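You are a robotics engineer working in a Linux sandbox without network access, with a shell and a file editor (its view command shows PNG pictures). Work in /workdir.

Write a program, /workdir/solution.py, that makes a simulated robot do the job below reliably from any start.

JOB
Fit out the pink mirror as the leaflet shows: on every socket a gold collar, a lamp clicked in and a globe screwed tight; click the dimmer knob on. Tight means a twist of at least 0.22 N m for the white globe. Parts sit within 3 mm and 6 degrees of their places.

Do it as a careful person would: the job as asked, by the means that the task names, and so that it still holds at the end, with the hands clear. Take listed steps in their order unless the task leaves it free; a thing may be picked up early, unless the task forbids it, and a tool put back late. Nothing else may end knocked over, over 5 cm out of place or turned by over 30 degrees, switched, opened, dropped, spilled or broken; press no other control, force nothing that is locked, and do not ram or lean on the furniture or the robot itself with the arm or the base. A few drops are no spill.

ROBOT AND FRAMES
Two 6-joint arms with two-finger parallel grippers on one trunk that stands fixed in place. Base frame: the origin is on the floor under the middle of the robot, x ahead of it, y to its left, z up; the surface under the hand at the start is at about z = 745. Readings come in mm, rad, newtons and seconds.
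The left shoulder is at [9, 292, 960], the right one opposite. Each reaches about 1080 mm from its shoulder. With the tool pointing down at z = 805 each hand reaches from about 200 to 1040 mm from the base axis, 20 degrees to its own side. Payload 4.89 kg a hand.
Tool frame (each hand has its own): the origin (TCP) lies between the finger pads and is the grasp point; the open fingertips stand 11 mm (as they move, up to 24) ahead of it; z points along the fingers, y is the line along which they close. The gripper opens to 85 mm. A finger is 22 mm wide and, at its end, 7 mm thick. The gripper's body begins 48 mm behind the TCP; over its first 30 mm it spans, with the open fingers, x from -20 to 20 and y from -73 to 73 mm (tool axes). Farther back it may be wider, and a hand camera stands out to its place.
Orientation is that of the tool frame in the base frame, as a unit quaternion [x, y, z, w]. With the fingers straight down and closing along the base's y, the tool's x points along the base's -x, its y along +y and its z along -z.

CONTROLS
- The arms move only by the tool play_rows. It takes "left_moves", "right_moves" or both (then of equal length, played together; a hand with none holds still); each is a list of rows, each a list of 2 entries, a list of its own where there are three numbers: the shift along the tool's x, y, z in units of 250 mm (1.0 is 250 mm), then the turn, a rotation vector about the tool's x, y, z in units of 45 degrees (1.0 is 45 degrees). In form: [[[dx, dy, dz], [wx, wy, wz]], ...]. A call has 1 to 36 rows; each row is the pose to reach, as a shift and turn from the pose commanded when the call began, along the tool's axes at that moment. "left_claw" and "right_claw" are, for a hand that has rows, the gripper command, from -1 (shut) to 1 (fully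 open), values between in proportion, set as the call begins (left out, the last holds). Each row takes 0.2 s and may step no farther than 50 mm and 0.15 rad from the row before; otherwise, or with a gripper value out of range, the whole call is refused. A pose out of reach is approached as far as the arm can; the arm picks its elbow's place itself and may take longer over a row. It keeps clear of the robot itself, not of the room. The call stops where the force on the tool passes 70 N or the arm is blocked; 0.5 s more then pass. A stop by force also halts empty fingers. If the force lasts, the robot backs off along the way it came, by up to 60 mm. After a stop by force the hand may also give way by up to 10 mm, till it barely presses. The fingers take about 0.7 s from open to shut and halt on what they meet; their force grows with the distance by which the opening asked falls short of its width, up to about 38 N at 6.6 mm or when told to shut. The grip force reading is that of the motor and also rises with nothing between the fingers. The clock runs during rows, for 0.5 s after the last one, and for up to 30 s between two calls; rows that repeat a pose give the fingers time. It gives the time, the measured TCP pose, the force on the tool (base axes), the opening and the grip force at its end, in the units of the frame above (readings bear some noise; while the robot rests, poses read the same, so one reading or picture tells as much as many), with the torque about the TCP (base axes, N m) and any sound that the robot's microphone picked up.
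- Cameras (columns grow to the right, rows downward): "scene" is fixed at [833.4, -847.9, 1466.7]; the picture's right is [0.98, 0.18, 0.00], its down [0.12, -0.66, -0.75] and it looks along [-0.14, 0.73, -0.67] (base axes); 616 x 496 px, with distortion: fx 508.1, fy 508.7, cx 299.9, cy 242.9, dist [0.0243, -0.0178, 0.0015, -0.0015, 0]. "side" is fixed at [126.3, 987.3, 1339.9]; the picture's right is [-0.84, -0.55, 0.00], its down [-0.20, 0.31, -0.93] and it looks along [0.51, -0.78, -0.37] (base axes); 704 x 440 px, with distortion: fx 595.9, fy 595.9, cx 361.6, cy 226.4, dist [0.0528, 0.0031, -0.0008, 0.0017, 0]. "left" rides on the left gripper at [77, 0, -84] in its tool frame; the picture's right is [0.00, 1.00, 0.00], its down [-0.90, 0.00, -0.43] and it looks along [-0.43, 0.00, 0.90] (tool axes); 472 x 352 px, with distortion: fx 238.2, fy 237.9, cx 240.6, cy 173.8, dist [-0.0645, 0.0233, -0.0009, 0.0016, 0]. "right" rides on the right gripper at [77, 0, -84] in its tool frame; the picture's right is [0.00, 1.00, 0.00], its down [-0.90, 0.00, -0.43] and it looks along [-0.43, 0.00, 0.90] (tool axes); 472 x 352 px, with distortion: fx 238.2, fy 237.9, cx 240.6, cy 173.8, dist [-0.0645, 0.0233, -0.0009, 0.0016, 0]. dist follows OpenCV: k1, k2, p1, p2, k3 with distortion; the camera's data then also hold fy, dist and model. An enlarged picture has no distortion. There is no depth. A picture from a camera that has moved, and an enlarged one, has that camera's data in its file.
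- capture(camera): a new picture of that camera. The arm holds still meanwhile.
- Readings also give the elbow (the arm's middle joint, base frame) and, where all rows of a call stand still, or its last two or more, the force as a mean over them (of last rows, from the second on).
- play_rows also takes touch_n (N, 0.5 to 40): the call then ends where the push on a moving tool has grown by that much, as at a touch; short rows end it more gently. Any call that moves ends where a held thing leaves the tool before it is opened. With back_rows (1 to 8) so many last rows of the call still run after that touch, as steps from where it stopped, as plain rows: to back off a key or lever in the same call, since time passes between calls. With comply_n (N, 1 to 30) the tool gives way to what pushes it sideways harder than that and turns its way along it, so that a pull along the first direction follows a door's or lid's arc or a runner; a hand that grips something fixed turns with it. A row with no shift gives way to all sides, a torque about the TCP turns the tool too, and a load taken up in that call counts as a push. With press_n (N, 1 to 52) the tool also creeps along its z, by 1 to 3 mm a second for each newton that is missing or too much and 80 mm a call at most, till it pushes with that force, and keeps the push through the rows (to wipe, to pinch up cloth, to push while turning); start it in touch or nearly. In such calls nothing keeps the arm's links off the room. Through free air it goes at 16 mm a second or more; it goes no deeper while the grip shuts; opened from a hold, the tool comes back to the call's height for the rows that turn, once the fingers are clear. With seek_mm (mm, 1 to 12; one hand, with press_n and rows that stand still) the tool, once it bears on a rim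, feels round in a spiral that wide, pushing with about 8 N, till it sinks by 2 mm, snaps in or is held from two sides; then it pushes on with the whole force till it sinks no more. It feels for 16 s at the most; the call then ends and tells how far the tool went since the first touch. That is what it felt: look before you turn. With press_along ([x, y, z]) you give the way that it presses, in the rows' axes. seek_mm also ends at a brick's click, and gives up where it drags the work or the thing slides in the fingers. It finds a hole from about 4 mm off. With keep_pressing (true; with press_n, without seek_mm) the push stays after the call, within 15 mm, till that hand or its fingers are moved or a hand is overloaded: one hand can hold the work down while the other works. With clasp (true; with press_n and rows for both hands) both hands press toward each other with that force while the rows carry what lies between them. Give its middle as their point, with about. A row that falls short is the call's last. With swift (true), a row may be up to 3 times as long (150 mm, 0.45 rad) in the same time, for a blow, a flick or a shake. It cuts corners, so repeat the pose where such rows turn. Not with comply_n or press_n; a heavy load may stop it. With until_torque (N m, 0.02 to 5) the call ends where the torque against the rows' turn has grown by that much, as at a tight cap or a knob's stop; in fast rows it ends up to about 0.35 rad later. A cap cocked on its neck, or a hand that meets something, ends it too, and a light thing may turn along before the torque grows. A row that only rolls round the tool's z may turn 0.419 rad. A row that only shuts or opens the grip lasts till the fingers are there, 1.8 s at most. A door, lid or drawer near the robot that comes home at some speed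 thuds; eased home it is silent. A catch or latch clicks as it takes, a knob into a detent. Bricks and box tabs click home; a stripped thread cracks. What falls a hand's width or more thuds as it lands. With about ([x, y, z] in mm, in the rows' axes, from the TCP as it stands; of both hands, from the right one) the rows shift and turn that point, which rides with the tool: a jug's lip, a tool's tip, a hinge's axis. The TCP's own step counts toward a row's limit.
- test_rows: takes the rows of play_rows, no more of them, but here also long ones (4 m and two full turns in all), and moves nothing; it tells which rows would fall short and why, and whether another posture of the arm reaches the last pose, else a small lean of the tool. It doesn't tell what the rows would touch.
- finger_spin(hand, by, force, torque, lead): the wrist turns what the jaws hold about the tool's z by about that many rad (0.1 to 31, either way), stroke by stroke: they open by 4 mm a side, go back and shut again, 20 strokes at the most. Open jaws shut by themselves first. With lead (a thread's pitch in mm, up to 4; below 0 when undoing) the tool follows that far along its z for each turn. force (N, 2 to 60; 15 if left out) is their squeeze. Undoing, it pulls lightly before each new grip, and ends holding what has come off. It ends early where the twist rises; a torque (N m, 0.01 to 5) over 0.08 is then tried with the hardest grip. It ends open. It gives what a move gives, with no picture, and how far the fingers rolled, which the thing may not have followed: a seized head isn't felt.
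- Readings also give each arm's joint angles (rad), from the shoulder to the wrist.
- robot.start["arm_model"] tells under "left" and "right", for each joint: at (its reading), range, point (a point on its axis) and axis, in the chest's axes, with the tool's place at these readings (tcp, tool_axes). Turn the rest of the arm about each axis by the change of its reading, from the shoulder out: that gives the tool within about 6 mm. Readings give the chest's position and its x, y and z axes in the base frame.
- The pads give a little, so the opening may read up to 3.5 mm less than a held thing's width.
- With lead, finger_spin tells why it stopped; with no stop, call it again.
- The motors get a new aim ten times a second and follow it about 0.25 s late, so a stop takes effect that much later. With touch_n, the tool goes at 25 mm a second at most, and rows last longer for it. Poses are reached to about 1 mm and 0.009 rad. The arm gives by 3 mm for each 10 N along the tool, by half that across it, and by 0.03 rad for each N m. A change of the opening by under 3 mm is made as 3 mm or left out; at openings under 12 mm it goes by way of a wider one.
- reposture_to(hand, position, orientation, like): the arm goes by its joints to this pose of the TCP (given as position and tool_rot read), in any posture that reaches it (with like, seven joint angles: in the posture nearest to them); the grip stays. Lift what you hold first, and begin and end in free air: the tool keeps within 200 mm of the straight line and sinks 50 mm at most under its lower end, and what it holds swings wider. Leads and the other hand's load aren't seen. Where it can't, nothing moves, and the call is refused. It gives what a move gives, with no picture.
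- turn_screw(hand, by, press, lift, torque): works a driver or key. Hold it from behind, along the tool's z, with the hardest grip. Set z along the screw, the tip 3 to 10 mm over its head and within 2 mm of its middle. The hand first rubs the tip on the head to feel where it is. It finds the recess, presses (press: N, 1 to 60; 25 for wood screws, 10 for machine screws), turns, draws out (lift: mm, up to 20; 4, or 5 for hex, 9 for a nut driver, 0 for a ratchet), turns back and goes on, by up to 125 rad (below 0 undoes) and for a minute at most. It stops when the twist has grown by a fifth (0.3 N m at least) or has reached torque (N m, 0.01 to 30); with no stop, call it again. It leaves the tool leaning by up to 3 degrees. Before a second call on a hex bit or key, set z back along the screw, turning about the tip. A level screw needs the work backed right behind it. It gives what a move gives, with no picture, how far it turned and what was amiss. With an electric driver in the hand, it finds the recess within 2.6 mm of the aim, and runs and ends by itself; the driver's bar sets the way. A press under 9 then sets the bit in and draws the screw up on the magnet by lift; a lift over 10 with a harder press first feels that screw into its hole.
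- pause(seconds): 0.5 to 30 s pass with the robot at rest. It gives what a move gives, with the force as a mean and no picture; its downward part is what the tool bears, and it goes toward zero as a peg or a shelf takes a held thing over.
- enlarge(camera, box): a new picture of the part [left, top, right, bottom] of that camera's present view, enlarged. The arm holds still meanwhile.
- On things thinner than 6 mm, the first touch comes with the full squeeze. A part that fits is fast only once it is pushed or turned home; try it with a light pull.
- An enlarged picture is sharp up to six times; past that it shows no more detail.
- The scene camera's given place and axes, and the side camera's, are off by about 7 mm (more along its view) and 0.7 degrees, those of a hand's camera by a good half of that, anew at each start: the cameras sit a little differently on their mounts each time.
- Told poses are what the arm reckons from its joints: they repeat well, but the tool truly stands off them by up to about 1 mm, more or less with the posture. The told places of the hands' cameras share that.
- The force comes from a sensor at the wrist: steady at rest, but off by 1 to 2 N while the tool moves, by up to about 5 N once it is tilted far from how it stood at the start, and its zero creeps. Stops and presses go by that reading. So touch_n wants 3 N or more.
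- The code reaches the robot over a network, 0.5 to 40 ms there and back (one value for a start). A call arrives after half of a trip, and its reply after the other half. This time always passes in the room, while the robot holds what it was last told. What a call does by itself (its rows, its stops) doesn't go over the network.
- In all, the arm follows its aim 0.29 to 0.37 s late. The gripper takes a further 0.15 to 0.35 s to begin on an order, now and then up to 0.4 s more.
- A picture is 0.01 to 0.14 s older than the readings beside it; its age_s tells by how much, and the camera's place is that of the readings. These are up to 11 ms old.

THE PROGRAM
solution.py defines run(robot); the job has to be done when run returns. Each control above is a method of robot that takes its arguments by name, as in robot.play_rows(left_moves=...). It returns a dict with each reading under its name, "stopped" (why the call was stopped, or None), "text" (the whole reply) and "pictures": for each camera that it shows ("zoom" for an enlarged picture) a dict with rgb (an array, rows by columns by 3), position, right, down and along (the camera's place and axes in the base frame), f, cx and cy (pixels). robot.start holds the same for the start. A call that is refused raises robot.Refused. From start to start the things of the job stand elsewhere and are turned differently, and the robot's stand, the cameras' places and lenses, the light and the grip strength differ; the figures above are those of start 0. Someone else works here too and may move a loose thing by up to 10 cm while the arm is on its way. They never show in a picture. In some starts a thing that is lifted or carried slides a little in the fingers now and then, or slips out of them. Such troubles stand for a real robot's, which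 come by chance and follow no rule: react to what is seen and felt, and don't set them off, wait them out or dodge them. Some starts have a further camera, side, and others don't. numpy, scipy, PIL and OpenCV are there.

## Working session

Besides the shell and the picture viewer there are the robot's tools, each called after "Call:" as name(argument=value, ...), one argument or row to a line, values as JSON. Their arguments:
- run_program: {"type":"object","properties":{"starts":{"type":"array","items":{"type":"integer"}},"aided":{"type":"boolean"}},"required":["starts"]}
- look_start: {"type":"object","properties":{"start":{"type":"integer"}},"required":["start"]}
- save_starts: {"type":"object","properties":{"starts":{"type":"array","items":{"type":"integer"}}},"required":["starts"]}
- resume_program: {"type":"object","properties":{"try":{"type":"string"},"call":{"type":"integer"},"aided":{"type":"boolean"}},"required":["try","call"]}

Start 0 reads:
t: 0.0
left_position: [555.0, 78.3, 1062.7]
left_tool_rot: [0.0, 1.0, 0.0, 0.0]
left_wrist_force: [0.0, 0.0, 0.0]
left_torque: [0.0, 0.0, 0.0]
left_width: 85.1
left_gripper_force: 0.0
left_joint angles: [0.379, 0.237, 0.0, 1.508, 1.745, 1.571, 0.379]
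left_elbow: [149.9, 376.1, 1373.1]
right_position: [501.3, -320.3, 1020.2]
right_tool_rot: [0.0, 1.0, 0.0, 0.0]
right_wrist_force: [0.0, 0.0, 0.0]
right_torque: [0.0, 0.0, 0.0]
right_width: 85.1
right_gripper_force: 0.1
right_joint angles: [-0.079, -0.096, 0.0, 1.981, 1.885, 1.571, -0.079]
right_elbow: [20.1, -410.0, 1383.0]
chest position: [0.0, -0.1, 960.1]
chest axes: [[1.0, 0.0, 0.0], [0.0, 1.0, 0.0], [0.0, 0.0, 1.0]]
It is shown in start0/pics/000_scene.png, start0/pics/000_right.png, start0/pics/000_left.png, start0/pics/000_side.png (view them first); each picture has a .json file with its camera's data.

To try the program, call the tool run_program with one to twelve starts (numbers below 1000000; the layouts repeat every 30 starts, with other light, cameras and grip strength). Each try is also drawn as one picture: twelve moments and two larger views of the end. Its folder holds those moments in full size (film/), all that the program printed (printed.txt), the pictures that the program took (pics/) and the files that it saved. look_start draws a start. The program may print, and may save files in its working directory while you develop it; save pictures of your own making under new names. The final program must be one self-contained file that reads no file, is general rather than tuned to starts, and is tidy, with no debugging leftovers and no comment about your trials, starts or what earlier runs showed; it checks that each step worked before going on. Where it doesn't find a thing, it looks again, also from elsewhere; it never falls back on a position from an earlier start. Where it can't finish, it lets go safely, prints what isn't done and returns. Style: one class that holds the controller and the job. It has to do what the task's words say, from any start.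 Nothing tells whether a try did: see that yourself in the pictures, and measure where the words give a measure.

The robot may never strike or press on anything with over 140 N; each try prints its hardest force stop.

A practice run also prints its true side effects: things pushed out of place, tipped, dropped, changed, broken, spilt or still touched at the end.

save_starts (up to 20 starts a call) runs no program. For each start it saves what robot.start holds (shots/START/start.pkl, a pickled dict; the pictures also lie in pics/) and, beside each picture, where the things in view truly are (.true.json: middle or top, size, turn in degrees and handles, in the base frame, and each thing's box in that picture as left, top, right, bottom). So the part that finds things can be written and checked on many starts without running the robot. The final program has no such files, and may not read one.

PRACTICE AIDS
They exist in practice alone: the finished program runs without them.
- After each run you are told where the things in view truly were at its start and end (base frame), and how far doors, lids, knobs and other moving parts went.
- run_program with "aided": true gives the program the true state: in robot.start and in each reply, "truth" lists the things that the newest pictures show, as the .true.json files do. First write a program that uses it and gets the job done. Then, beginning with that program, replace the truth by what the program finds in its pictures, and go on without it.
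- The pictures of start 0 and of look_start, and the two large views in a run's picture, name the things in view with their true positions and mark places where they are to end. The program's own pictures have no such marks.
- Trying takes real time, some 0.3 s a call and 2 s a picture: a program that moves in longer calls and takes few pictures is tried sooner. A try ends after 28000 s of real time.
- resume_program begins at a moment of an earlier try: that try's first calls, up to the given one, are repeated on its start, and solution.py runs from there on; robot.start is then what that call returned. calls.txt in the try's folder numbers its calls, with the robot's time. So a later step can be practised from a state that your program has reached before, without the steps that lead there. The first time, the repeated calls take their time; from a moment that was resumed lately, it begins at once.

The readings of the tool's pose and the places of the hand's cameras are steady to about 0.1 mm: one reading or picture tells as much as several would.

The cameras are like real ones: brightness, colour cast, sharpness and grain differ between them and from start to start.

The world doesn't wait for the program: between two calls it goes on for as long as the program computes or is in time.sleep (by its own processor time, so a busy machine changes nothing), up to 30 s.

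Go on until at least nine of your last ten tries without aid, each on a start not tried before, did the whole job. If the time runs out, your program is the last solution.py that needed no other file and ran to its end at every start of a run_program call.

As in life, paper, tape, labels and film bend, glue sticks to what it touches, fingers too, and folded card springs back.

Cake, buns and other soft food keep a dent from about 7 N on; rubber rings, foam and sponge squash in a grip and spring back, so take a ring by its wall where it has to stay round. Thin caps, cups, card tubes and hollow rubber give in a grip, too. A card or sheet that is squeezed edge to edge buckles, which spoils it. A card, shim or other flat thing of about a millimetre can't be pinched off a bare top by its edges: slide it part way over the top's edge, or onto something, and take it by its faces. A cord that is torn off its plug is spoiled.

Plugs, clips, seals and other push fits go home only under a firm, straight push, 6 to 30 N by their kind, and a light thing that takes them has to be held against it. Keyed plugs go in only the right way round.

```bash
cd /workdir; ls -laR . | head -60; nproc; free -g; python3 -c "import numpy, scipy, cv2, PIL; print(numpy.__version__, scipy.__version__, cv2.__version__, PIL.__version__)"; python3 --version
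```

```text
.:
total 16
drwxr-xr-x  4 agent agent 4096 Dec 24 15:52 .
drwxr-xr-x 22 root  root  4096 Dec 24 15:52 ..
drwxr-xr-x  2 agent agent 4096 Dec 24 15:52 pics
drwxr-xr-x  3 agent agent 4096 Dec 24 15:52 start0

./pics:
total 8
drwxr-xr-x 2 agent agent 4096 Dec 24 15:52 .
drwxr-xr-x 4 agent agent 4096 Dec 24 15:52 ..

./start0:
total 12
drwxr-xr-x 3 agent agent 4096 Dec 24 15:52 .
drwxr-xr-x 4 agent agent 4096 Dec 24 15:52 ..
drwxr-xr-x 2 agent agent 4096 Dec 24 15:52 pics

./start0/pics:
total 1252
drwxr-xr-x 2 agent agent   4096 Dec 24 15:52 .
drwxr-xr-x 3 agent agent   4096 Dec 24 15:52 ..
-rw-r--r-- 1 agent agent    270 Jan  1  1970 000_left.json
-rw-r--r-- 1 agent agent 211674 Jan  1  1970 000_left.png
-rw-r--r-- 1 agent agent    273 Jan  1  1970 000_right.json
-rw-r--r-- 1 agent agent 243031 Jan  1  1970 000_right.png
-rw-r--r-- 1 agent agent    275 Jan  1  1970 000_scene.json
-rw-r--r-- 1 agent agent 381604 Jan  1  1970 000_scene.png
-rw-r--r-- 1 agent agent    275 Jan  1  1970 000_side.json
-rw-r--r-- 1 agent agent 412513 Jan  1  1970 000_side.png
2
               total        used        free      shared  buff/cache   available
Mem:               3           0           3           0           0           3
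Swap:              0           0           0
2.3.5 1.16.1 4.12.0 12.3.0
Python 3.13.15
```

View /workdir/start0/pics/000_scene.png

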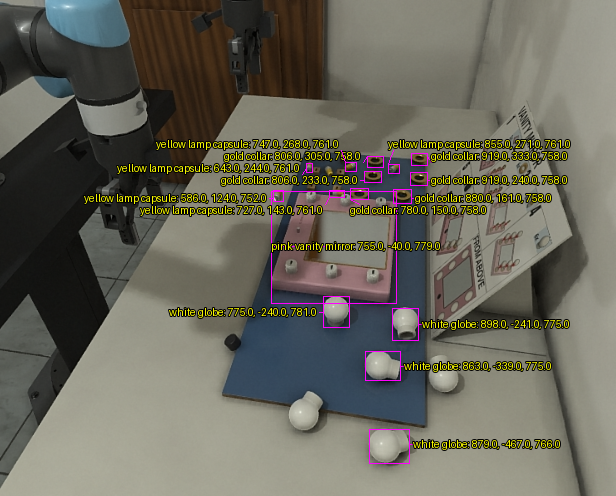

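View /workdir/start0/pics/000_right.png

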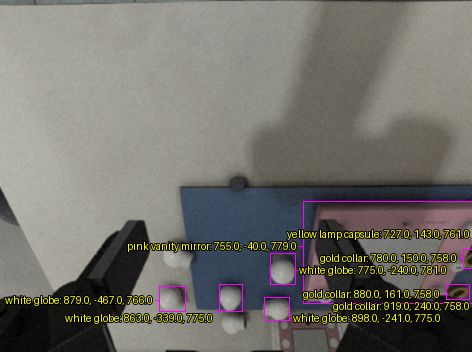

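View /workdir/start0/pics/000_left.png

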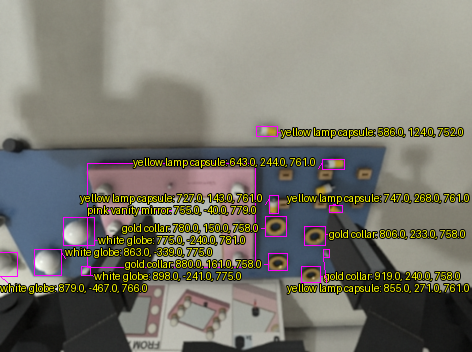

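View /workdir/start0/pics/000_side.png

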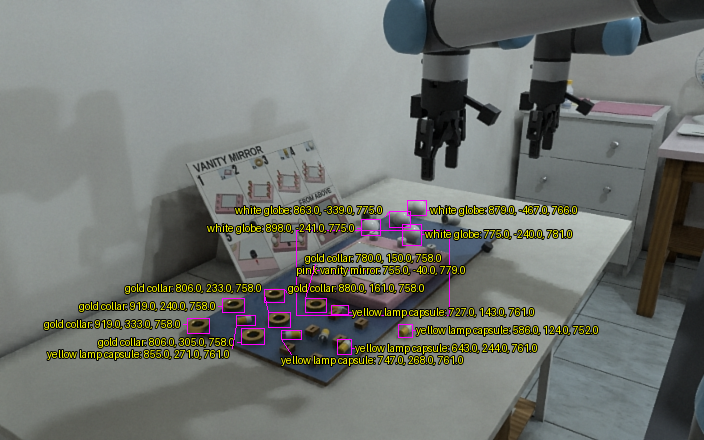

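Call:
save_starts(
  starts=[0,1,2,3,4,5,6,7,8,9,10,11,12,13,14,15,16,17,18,19],
)

```text
shots/0: start.pkl, pics/000_scene.true.json, pics/000_right.true.json, pics/000_left.true.json, pics/000_side.true.json
shots/1: start.pkl, pics/000_scene.true.json, pics/000_right.true.json, pics/000_left.true.json, pics/000_side.true.json
shots/2: start.pkl, pics/000_scene.true.json, pics/000_right.true.json, pics/000_left.true.json, pics/000_side.true.json
shots/3: start.pkl, pics/000_scene.true.json, pics/000_right.true.json, pics/000_left.true.json, pics/000_side.true.json
shots/4: start.pkl, pics/000_scene.true.json, pics/000_right.true.json, pics/000_left.true.json, pics/000_side.true.json
shots/5: start.pkl, pics/000_scene.true.json, pics/000_right.true.json, pics/000_left.true.json, pics/000_side.true.json
shots/6: start.pkl, pics/000_scene.true.json, pics/000_right.true.json, pics/000_left.true.json, pics/000_side.true.json
shots/7: start.pkl, pics/000_scene.true.json, pics/000_right.true.json, pics/000_left.true.json, pics/000_side.true.json
shots/8: start.pkl, pics/000_scene.true.json, pics/000_right.true.json, pics/000_left.true.json, pics/000_side.true.json
shots/9: start.pkl, pics/000_scene.true.json, pics/000_right.true.json, pics/000_left.true.json, pics/000_side.true.json
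shots/10: start.pkl, pics/000_scene.true.json, pics/000_right.true.json, pics/000_left.true.json, pics/000_side.true.json
shots/11: start.pkl, pics/000_scene.true.json, pics/000_right.true.json, pics/000_left.true.json, pics/000_side.true.json
shots/12: start.pkl, pics/000_scene.true.json, pics/000_right.true.json, pics/000_left.true.json, pics/000_side.true.json
shots/13: start.pkl, pics/000_scene.true.json, pics/000_right.true.json, pics/000_left.true.json, pics/000_side.true.json
shots/14: start.pkl, pics/000_scene.true.json, pics/000_right.true.json, pics/000_left.true.json, pics/000_side.true.json
shots/15: start.pkl, pics/000_scene.true.json, pics/000_right.true.json, pics/000_left.true.json, pics/000_side.true.json
shots/16: start.pkl, pics/000_scene.true.json, pics/000_right.true.json, pics/000_left.true.json, pics/000_side.true.json
shots/17: start.pkl, pics/000_scene.true.json, pics/000_right.true.json, pics/000_left.true.json, pics/000_side.true.json
shots/18: start.pkl, pics/000_scene.true.json, pics/000_right.true.json, pics/000_left.true.json, pics/000_side.true.json
shots/19: start.pkl, pics/000_scene.true.json, pics/000_right.true.json, pics/000_left.true.json, pics/000_side.true.json
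```

```bash
cd /workdir; cat start0/pics/*.json
```

```text
{"position": [478.0, 77.8, 1146.3], "right": [-0.001, 1.0, 0.0004], "down": [0.9032, 0.0007, 0.4294], "along": [0.4294, 0.0008, -0.9032], "f": 238.2, "cx": 240.6, "cy": 173.8, "fy": 237.9, "dist": [-0.0645, 0.0233, -0.0009, 0.0016, 0], "model": "radial", "age_s": 0.041}{"position": [425.2, -320.7, 1102.8], "right": [-0.0012, 1.0, 0.0008], "down": [0.9029, 0.0007, 0.4298], "along": [0.4298, 0.0013, -0.9029], "f": 238.2, "cx": 240.6, "cy": 173.8, "fy": 237.9, "dist": [-0.0645, 0.0233, -0.0009, 0.0016, 0], "model": "radial", "age_s": 0.052}{"position": [833.4, -847.9, 1466.7], "right": [0.9834, 0.1816, 0.0], "down": [0.1211, -0.6556, -0.7453], "along": [-0.1353, 0.7329, -0.6667], "f": 508.1, "cx": 299.9, "cy": 242.9, "fy": 508.7, "dist": [0.0243, -0.0178, 0.0015, -0.0015, 0], "model": "radial", "age_s": 0.105}{"position": [126.3, 987.3, 1339.9], "right": [-0.8372, -0.5469, 0.0], "down": [-0.2011, 0.3078, -0.9299], "along": [0.5086, -0.7785, -0.3677], "f": 595.9, "cx": 361.6, "cy": 226.4, "fy": 595.9, "dist": [0.0528, 0.0031, -0.0008, 0.0017, 0], "model": "radial", "age_s": 0.071}
```

```bash
cd /workdir; ls -la shots/0 shots/0/pics; cat shots/0/pics/000_scene.true.json; echo; python3 -c "
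import pickle
s=pickle.load(open('shots/0/start.pkl','rb'))
for k,v in s.items():
    if k=='pictures':
        for c,p in v.items(): print(c,{a:(b if a!='rgb' else b.shape) for a,b in p.items()})
    else: print(k,repr(v))
"
```

```text
shots/0:
total 2796
drwxr-xr-x  3 agent agent    4096 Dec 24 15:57 .
drwxr-xr-x 22 agent agent    4096 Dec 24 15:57 ..
drwxr-xr-x  2 agent agent    4096 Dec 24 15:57 pics
-rw-r--r--  1 agent agent 2848204 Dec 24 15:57 start.pkl

shots/0/pics:
total 1232
drwxr-xr-x 2 agent agent   4096 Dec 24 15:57 .
drwxr-xr-x 3 agent agent   4096 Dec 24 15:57 ..
-rw-r--r-- 1 agent agent    270 Jan  1  1970 000_left.json
-rw-r--r-- 1 agent agent 194442 Jan  1  1970 000_left.png
-rw-r--r-- 1 agent agent   2734 Jan  1  1970 000_left.true.json
-rw-r--r-- 1 agent agent    273 Jan  1  1970 000_right.json
-rw-r--r-- 1 agent agent 249039 Jan  1  1970 000_right.png
-rw-r--r-- 1 agent agent   2598 Jan  1  1970 000_right.true.json
-rw-r--r-- 1 agent agent    275 Jan  1  1970 000_scene.json
-rw-r--r-- 1 agent agent 372528 Jan  1  1970 000_scene.png
-rw-r--r-- 1 agent agent   2801 Jan  1  1970 000_scene.true.json
-rw-r--r-- 1 agent agent    275 Jan  1  1970 000_side.json
-rw-r--r-- 1 agent agent 400910 Jan  1  1970 000_side.png
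-rw-r--r-- 1 agent agent   2801 Jan  1  1970 000_side.true.json
{"time_s": 0.0, "things": [{"name": "pink vanity mirror", "centre": [755.0, -40.0, 779.0], "size": [290.0, 225.0, 50.0], "yaw": -90.0, "tilt": 0, "foot_top_z": [754.0, 804.0], "box": [271, 191, 396, 303]}, {"name": "gold collar", "centre": [919.0, 333.0, 758.0], "size": [41.0, 41.0, 9.0], "yaw": -170.0, "tilt": 0, "foot_top_z": [754.0, 763.0], "box": [411, 153, 427, 165]}, {"name": "gold collar", "centre": [919.0, 240.0, 758.0], "size": [41.0, 41.0, 9.0], "yaw": 84.0, "tilt": 0, "foot_top_z": [754.0, 763.0], "box": [410, 172, 427, 185]}, {"name": "gold collar", "centre": [880.0, 161.0, 758.0], "size": [41.0, 41.0, 9.0], "yaw": -90.0, "tilt": 0, "foot_top_z": [754.0, 763.0], "box": [393, 189, 411, 203]}, {"name": "gold collar", "centre": [806.0, 305.0, 758.0], "size": [41.0, 41.0, 9.0], "yaw": -90.0, "tilt": 0, "foot_top_z": [754.0, 763.0], "box": [367, 156, 383, 167]}, {"name": "gold collar", "centre": [806.0, 233.0, 758.0], "size": [41.0, 41.0, 9.0], "yaw": -90.0, "tilt": 0, "foot_top_z": [754.0, 763.0], "box": [364, 171, 381, 182]}, {"name": "gold collar", "centre": [780.0, 150.0, 758.0], "size": [41.0, 41.0, 9.0], "yaw": 141.0, "tilt": 0, "foot_top_z": [754.0, 763.0], "box": [350, 188, 368, 199]}, {"name": "yellow lamp capsule", "centre": [855.0, 271.0, 761.0], "size": [15.0, 15.0, 35.0], "yaw": -19.0, "tilt": 93, "foot_top_z": [752.0, 771.0], "box": [388, 164, 399, 173]}, {"name": "white globe", "centre": [898.0, -241.0, 775.0], "size": [45.0, 43.0, 53.0], "yaw": -172.0, "tilt": 82, "foot_top_z": [750.0, 799.0], "box": [392, 308, 418, 340]}, {"name": "yellow lamp capsule", "centre": [747.0, 268.0, 761.0], "size": [15.0, 15.0, 35.0], "yaw": -56.0, "tilt": 93, "foot_top_z": [752.0, 771.0], "box": [345, 162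, 356, 171]}, {"name": "white globe", "centre": [863.0, -339.0, 775.0], "size": [45.0, 43.0, 53.0], "yaw": -94.0, "tilt": 82, "foot_top_z": [750.0, 799.0], "box": [365, 351, 400, 380]}, {"name": "yellow lamp capsule", "centre": [727.0, 143.0, 761.0], "size": [15.0, 15.0, 35.0], "yaw": 53.0, "tilt": 93, "foot_top_z": [753.0, 770.0], "box": [329, 190, 344, 197]}, {"name": "white globe", "centre": [879.0, -467.0, 766.0], "size": [45.0, 43.0, 53.0], "yaw": -59.0, "tilt": 82, "foot_top_z": [741.0, 790.0], "box": [369, 429, 409, 463]}, {"name": "yellow lamp capsule", "centre": [643.0, 244.0, 761.0], "size": [15.0, 15.0, 35.0], "yaw": 15.0, "tilt": 93, "foot_top_z": [752.0, 771.0], "box": [306, 163, 312, 172]}, {"name": "white globe", "centre": [775.0, -240.0, 781.0], "size": [45.0, 43.0, 53.0], "yaw": -90.0, "tilt": 0, "foot_top_z": [754.0, 807.0], "box": [323, 296, 349, 327]}, {"name": "yellow lamp capsule", "centre": [586.0, 124.0, 752.0], "size": [15.0, 15.0, 35.0], "yaw": 160.0, "tilt": 93, "foot_top_z": [743.0, 762.0], "box": [273, 190, 283, 201]}]}
stopped None
text 't: 0.0\nleft_position: [555.0, 78.3, 1062.7]\nleft_tool_rot: [0.0, 1.0, 0.0, 0.0]\nleft_wrist_force: [0.0, 0.0, 0.0]\nleft_torque: [0.0, 0.0, 0.0]\nleft_width: 85.1\nleft_gripper_force: 0.0\nleft_joint angles: [0.379, 0.237, 0.0, 1.508, 1.745, 1.571, 0.379]\nleft_elbow: [149.9, 376.1, 1373.1]\nright_position: [501.3, -320.3, 1020.2]\nright_tool_rot: [0.0, 1.0, 0.0, 0.0]\nright_wrist_force: [0.0, 0.0, 0.0]\nright_torque: [0.0, 0.0, 0.0]\nright_width: 85.1\nright_gripper_force: 0.1\nright_joint angles: [-0.079, -0.096, 0.0, 1.981, 1.885, 1.571, -0.079]\nright_elbow: [20.1, -410.0, 1383.0]\nchest position: [0.0, -0.1, 960.1]\nchest axes: [[1.0, 0.0, 0.0], [0.0, 1.0, 0.0], [0.0, 0.0, 1.0]]'
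t 0.0
left_position [555.0, 78.3, 1062.7]
left_tool_rot [0.0, 1.0, 0.0, 0.0]
left_wrist_force [0.0, 0.0, 0.0]
left_torque [0.0, 0.0, 0.0]
left_width 85.1
left_gripper_force 0.0
left_joint angles [0.379, 0.237, 0.0, 1.508, 1.745, 1.571, 0.379]
left_elbow [149.9, 376.1, 1373.1]
right_position [501.3, -320.3, 1020.2]
right_tool_rot [0.0, 1.0, 0.0, 0.0]
right_wrist_force [0.0, 0.0, 0.0]
right_torque [0.0, 0.0, 0.0]
right_width 85.1
right_gripper_force 0.1
right_joint angles [-0.079, -0.096, 0.0, 1.981, 1.885, 1.571, -0.079]
right_elbow [20.1, -410.0, 1383.0]
chest position [0.0, -0.1, 960.1]
chest axes [[1.0, 0.0, 0.0], [0.0, 1.0, 0.0], [0.0, 0.0, 1.0]]
scene {'position': array([ 833.4, -847.9, 1466.7]), 'right': array([0.9834, 0.1816, 0.    ]), 'down': array([ 0.1211, -0.6556, -0.7453]), 'along': array([-0.1353,  0.7329, -0.6667]), 'f': 508.1, 'cx': 299.9, 'cy': 242.9, 'fy': 508.7, 'dist': array([ 0.0243, -0.0178,  0.0015, -0.0015,  0.    ]), 'model': 'radial', 'age_s': 0.105, 'rgb': (496, 616, 3)}
right {'position': array([ 425.2, -320.7, 1102.8]), 'right': array([-1.2e-03,  1.0e+00,  8.0e-04]), 'down': array([9.029e-01, 7.000e-04, 4.298e-01]), 'along': array([ 0.4298,  0.0013, -0.9029]), 'f': 238.2, 'cx': 240.6, 'cy': 173.8, 'fy': 237.9, 'dist': array([-0.0645,  0.0233, -0.0009,  0.0016,  0.    ]), 'model': 'radial', 'age_s': 0.052, 'rgb': (352, 472, 3)}
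left {'position': array([ 478. ,   77.8, 1146.3]), 'right': array([-1.e-03,  1.e+00,  4.e-04]), 'down': array([9.032e-01, 7.000e-04, 4.294e-01]), 'along': array([ 4.294e-01,  8.000e-04, -9.032e-01]), 'f': 238.2, 'cx': 240.6, 'cy': 173.8, 'fy': 237.9, 'dist': array([-0.0645,  0.0233, -0.0009,  0.0016,  0.    ]), 'model': 'radial', 'age_s': 0.041, 'rgb': (352, 472, 3)}
side {'position': array([ 126.3,  987.3, 1339.9]), 'right': array([-0.8372, -0.5469,  0.    ]), 'down': array([-0.2011,  0.3078, -0.9299]), 'along': array([ 0.5086, -0.7785, -0.3677]), 'f': 595.9, 'cx': 361.6, 'cy': 226.4, 'fy': 595.9, 'dist': array([ 0.0528,  0.0031, -0.0008,  0.0017,  0.    ]), 'model': 'radial', 'age_s': 0.071, 'rgb': (440, 704, 3)}
arm_model {'left': {'at': [0.37909, 0.23789, 0.0, 1.50762, 1.74568, 1.57045, 0.37909], 'range': [[-2.96706, 2.96706], [-1.65806, 1.95477], [0.0, 0.0], [0.03491, 2.86234], [-1.15192, 4.76475], [-2.96706, 2.96706], [-3.05433, 3.05433]], 'point': [[60.0, 420.0, 0.0], [8.9, 291.8, 0.0], [8.9, 291.8, 0.0], [150.5, 376.4, 413.0], [509.1, 233.6, 344.9], [462.1, 115.6, 344.9], [555.0, 78.5, 244.9]], 'axis': [[0.0, 0.0, -1.0], [0.3701, 0.929, 0.0], [0.0, 0.0, 0.0], [0.3701, 0.929, 0.0], [-0.3701, -0.929, 0.0], [0.929, -0.3701, 0.0002], [0.0, 0.0004, 1.0]], 'slides': [False, False, False, False, False, False, False], 'tcp': [555.0, 78.5, 102.8], 'tool_axes': [[-1.0, 0.0001, 0.0], [0.0001, 1.0, -0.0004], [0.0, -0.0004, -1.0]]}, 'right': {'at': [-0.07871, -0.09634, 0.0, 1.98077, 1.88478, 1.5708, -0.07871], 'range': [[-2.96706, 2.96706], [-1.65806, 1.95477], [0.0, 0.0], [0.03491, 2.86234], [-1.15192, 4.76475], [-2.96706, 2.96706], [-3.05433, 3.05433]], 'point': [[60.0, -420.0, 0.0], [70.9, -282.4, 0.0], [70.9, -282.4, 0.0], [19.8, -409.8, 423.0], [391.5, -439.1, 302.1], [401.5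, -312.5, 302.1], [501.2, -320.4, 202.1]], 'axis': [[0.0, 0.0, 1.0], [0.0787, 0.9969, 0.0], [0.0, 0.0, 0.0], [0.0787, 0.9969, 0.0], [-0.0787, -0.9969, 0.0], [-0.9969, 0.0787, -0.0003], [0.0003, -0.0001, -1.0]], 'slides': [False, False, False, False, False, False, False], 'tcp': [501.3, -320.4, 60.1], 'tool_axes': [[-1.0, 0.0001, -0.0003], [0.0001, 1.0, -0.0001], [0.0003, -0.0001, -1.0]]}}
```

Call:
save_starts(
  starts=[20,21,22,23,24,25,26,27,28,29],
)

```text
shots/20: start.pkl, pics/000_scene.true.json, pics/000_right.true.json, pics/000_left.true.json, pics/000_side.true.json
shots/21: start.pkl, pics/000_scene.true.json, pics/000_right.true.json, pics/000_left.true.json, pics/000_side.true.json
shots/22: start.pkl, pics/000_scene.true.json, pics/000_right.true.json, pics/000_left.true.json, pics/000_side.true.json
shots/23: start.pkl, pics/000_scene.true.json, pics/000_right.true.json, pics/000_left.true.json, pics/000_side.true.json
shots/24: start.pkl, pics/000_scene.true.json, pics/000_right.true.json, pics/000_left.true.json, pics/000_side.true.json
shots/25: start.pkl, pics/000_scene.true.json, pics/000_right.true.json, pics/000_left.true.json, pics/000_side.true.json
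shots/26: start.pkl, pics/000_scene.true.json, pics/000_right.true.json, pics/000_left.true.json, pics/000_side.true.json
shots/27: start.pkl, pics/000_scene.true.json, pics/000_right.true.json, pics/000_left.true.json, pics/000_side.true.json
shots/28: start.pkl, pics/000_scene.true.json, pics/000_right.true.json, pics/000_left.true.json, pics/000_side.true.json
shots/29: start.pkl, pics/000_scene.true.json, pics/000_right.true.json, pics/000_left.true.json, pics/000_side.true.json
```

```bash
cd /workdir; mkdir -p v; cat > mont.py <<'E'
import sys, cv2, numpy as np
def mont(files, out, cols, scale=1.0, labels=None):
    ims=[cv2.imread(f) if isinstance(f,str) else f for f in files]
    ims=[cv2.resize(i,None,fx=scale,fy=scale,interpolation=cv2.INTER_CUBIC if scale>1 else cv2.INTER_AREA) for i in ims]
    h=max(i.shape[0] for i in ims); w=max(i.shape[1] for i in ims)
    rows=(len(ims)+cols-1)//cols
    M=np.zeros((rows*h,cols*w,3),np.uint8)
    for k,i in enumerate(ims):
        r,c=divmod(k,cols)
        M[r*h:r*h+i.shape[0],c*w:c*w+i.shape[1]]=i
        if labels: cv2.putText(M,str(labels[k]),(c*w+4,r*h+16),0,0.55,(0,255,255),1,cv2.LINE_AA)
    cv2.imwrite(out,M)
if __name__=='__main__':
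    mont(sys.argv[4:],sys.argv[1],int(sys.argv[2]),float(sys.argv[3]),[f.split('/')[-1] for f in sys.argv[4:]])
E
python3 -c "
from mont import *
for k in range(0,30,6):
    mont([f'shots/{i}/pics/000_scene.png' for i in range(k,k+6)],f'v/sc{k}.png',3,1.0,list(range(k,k+6)))
"
```

```text
(no output)
```

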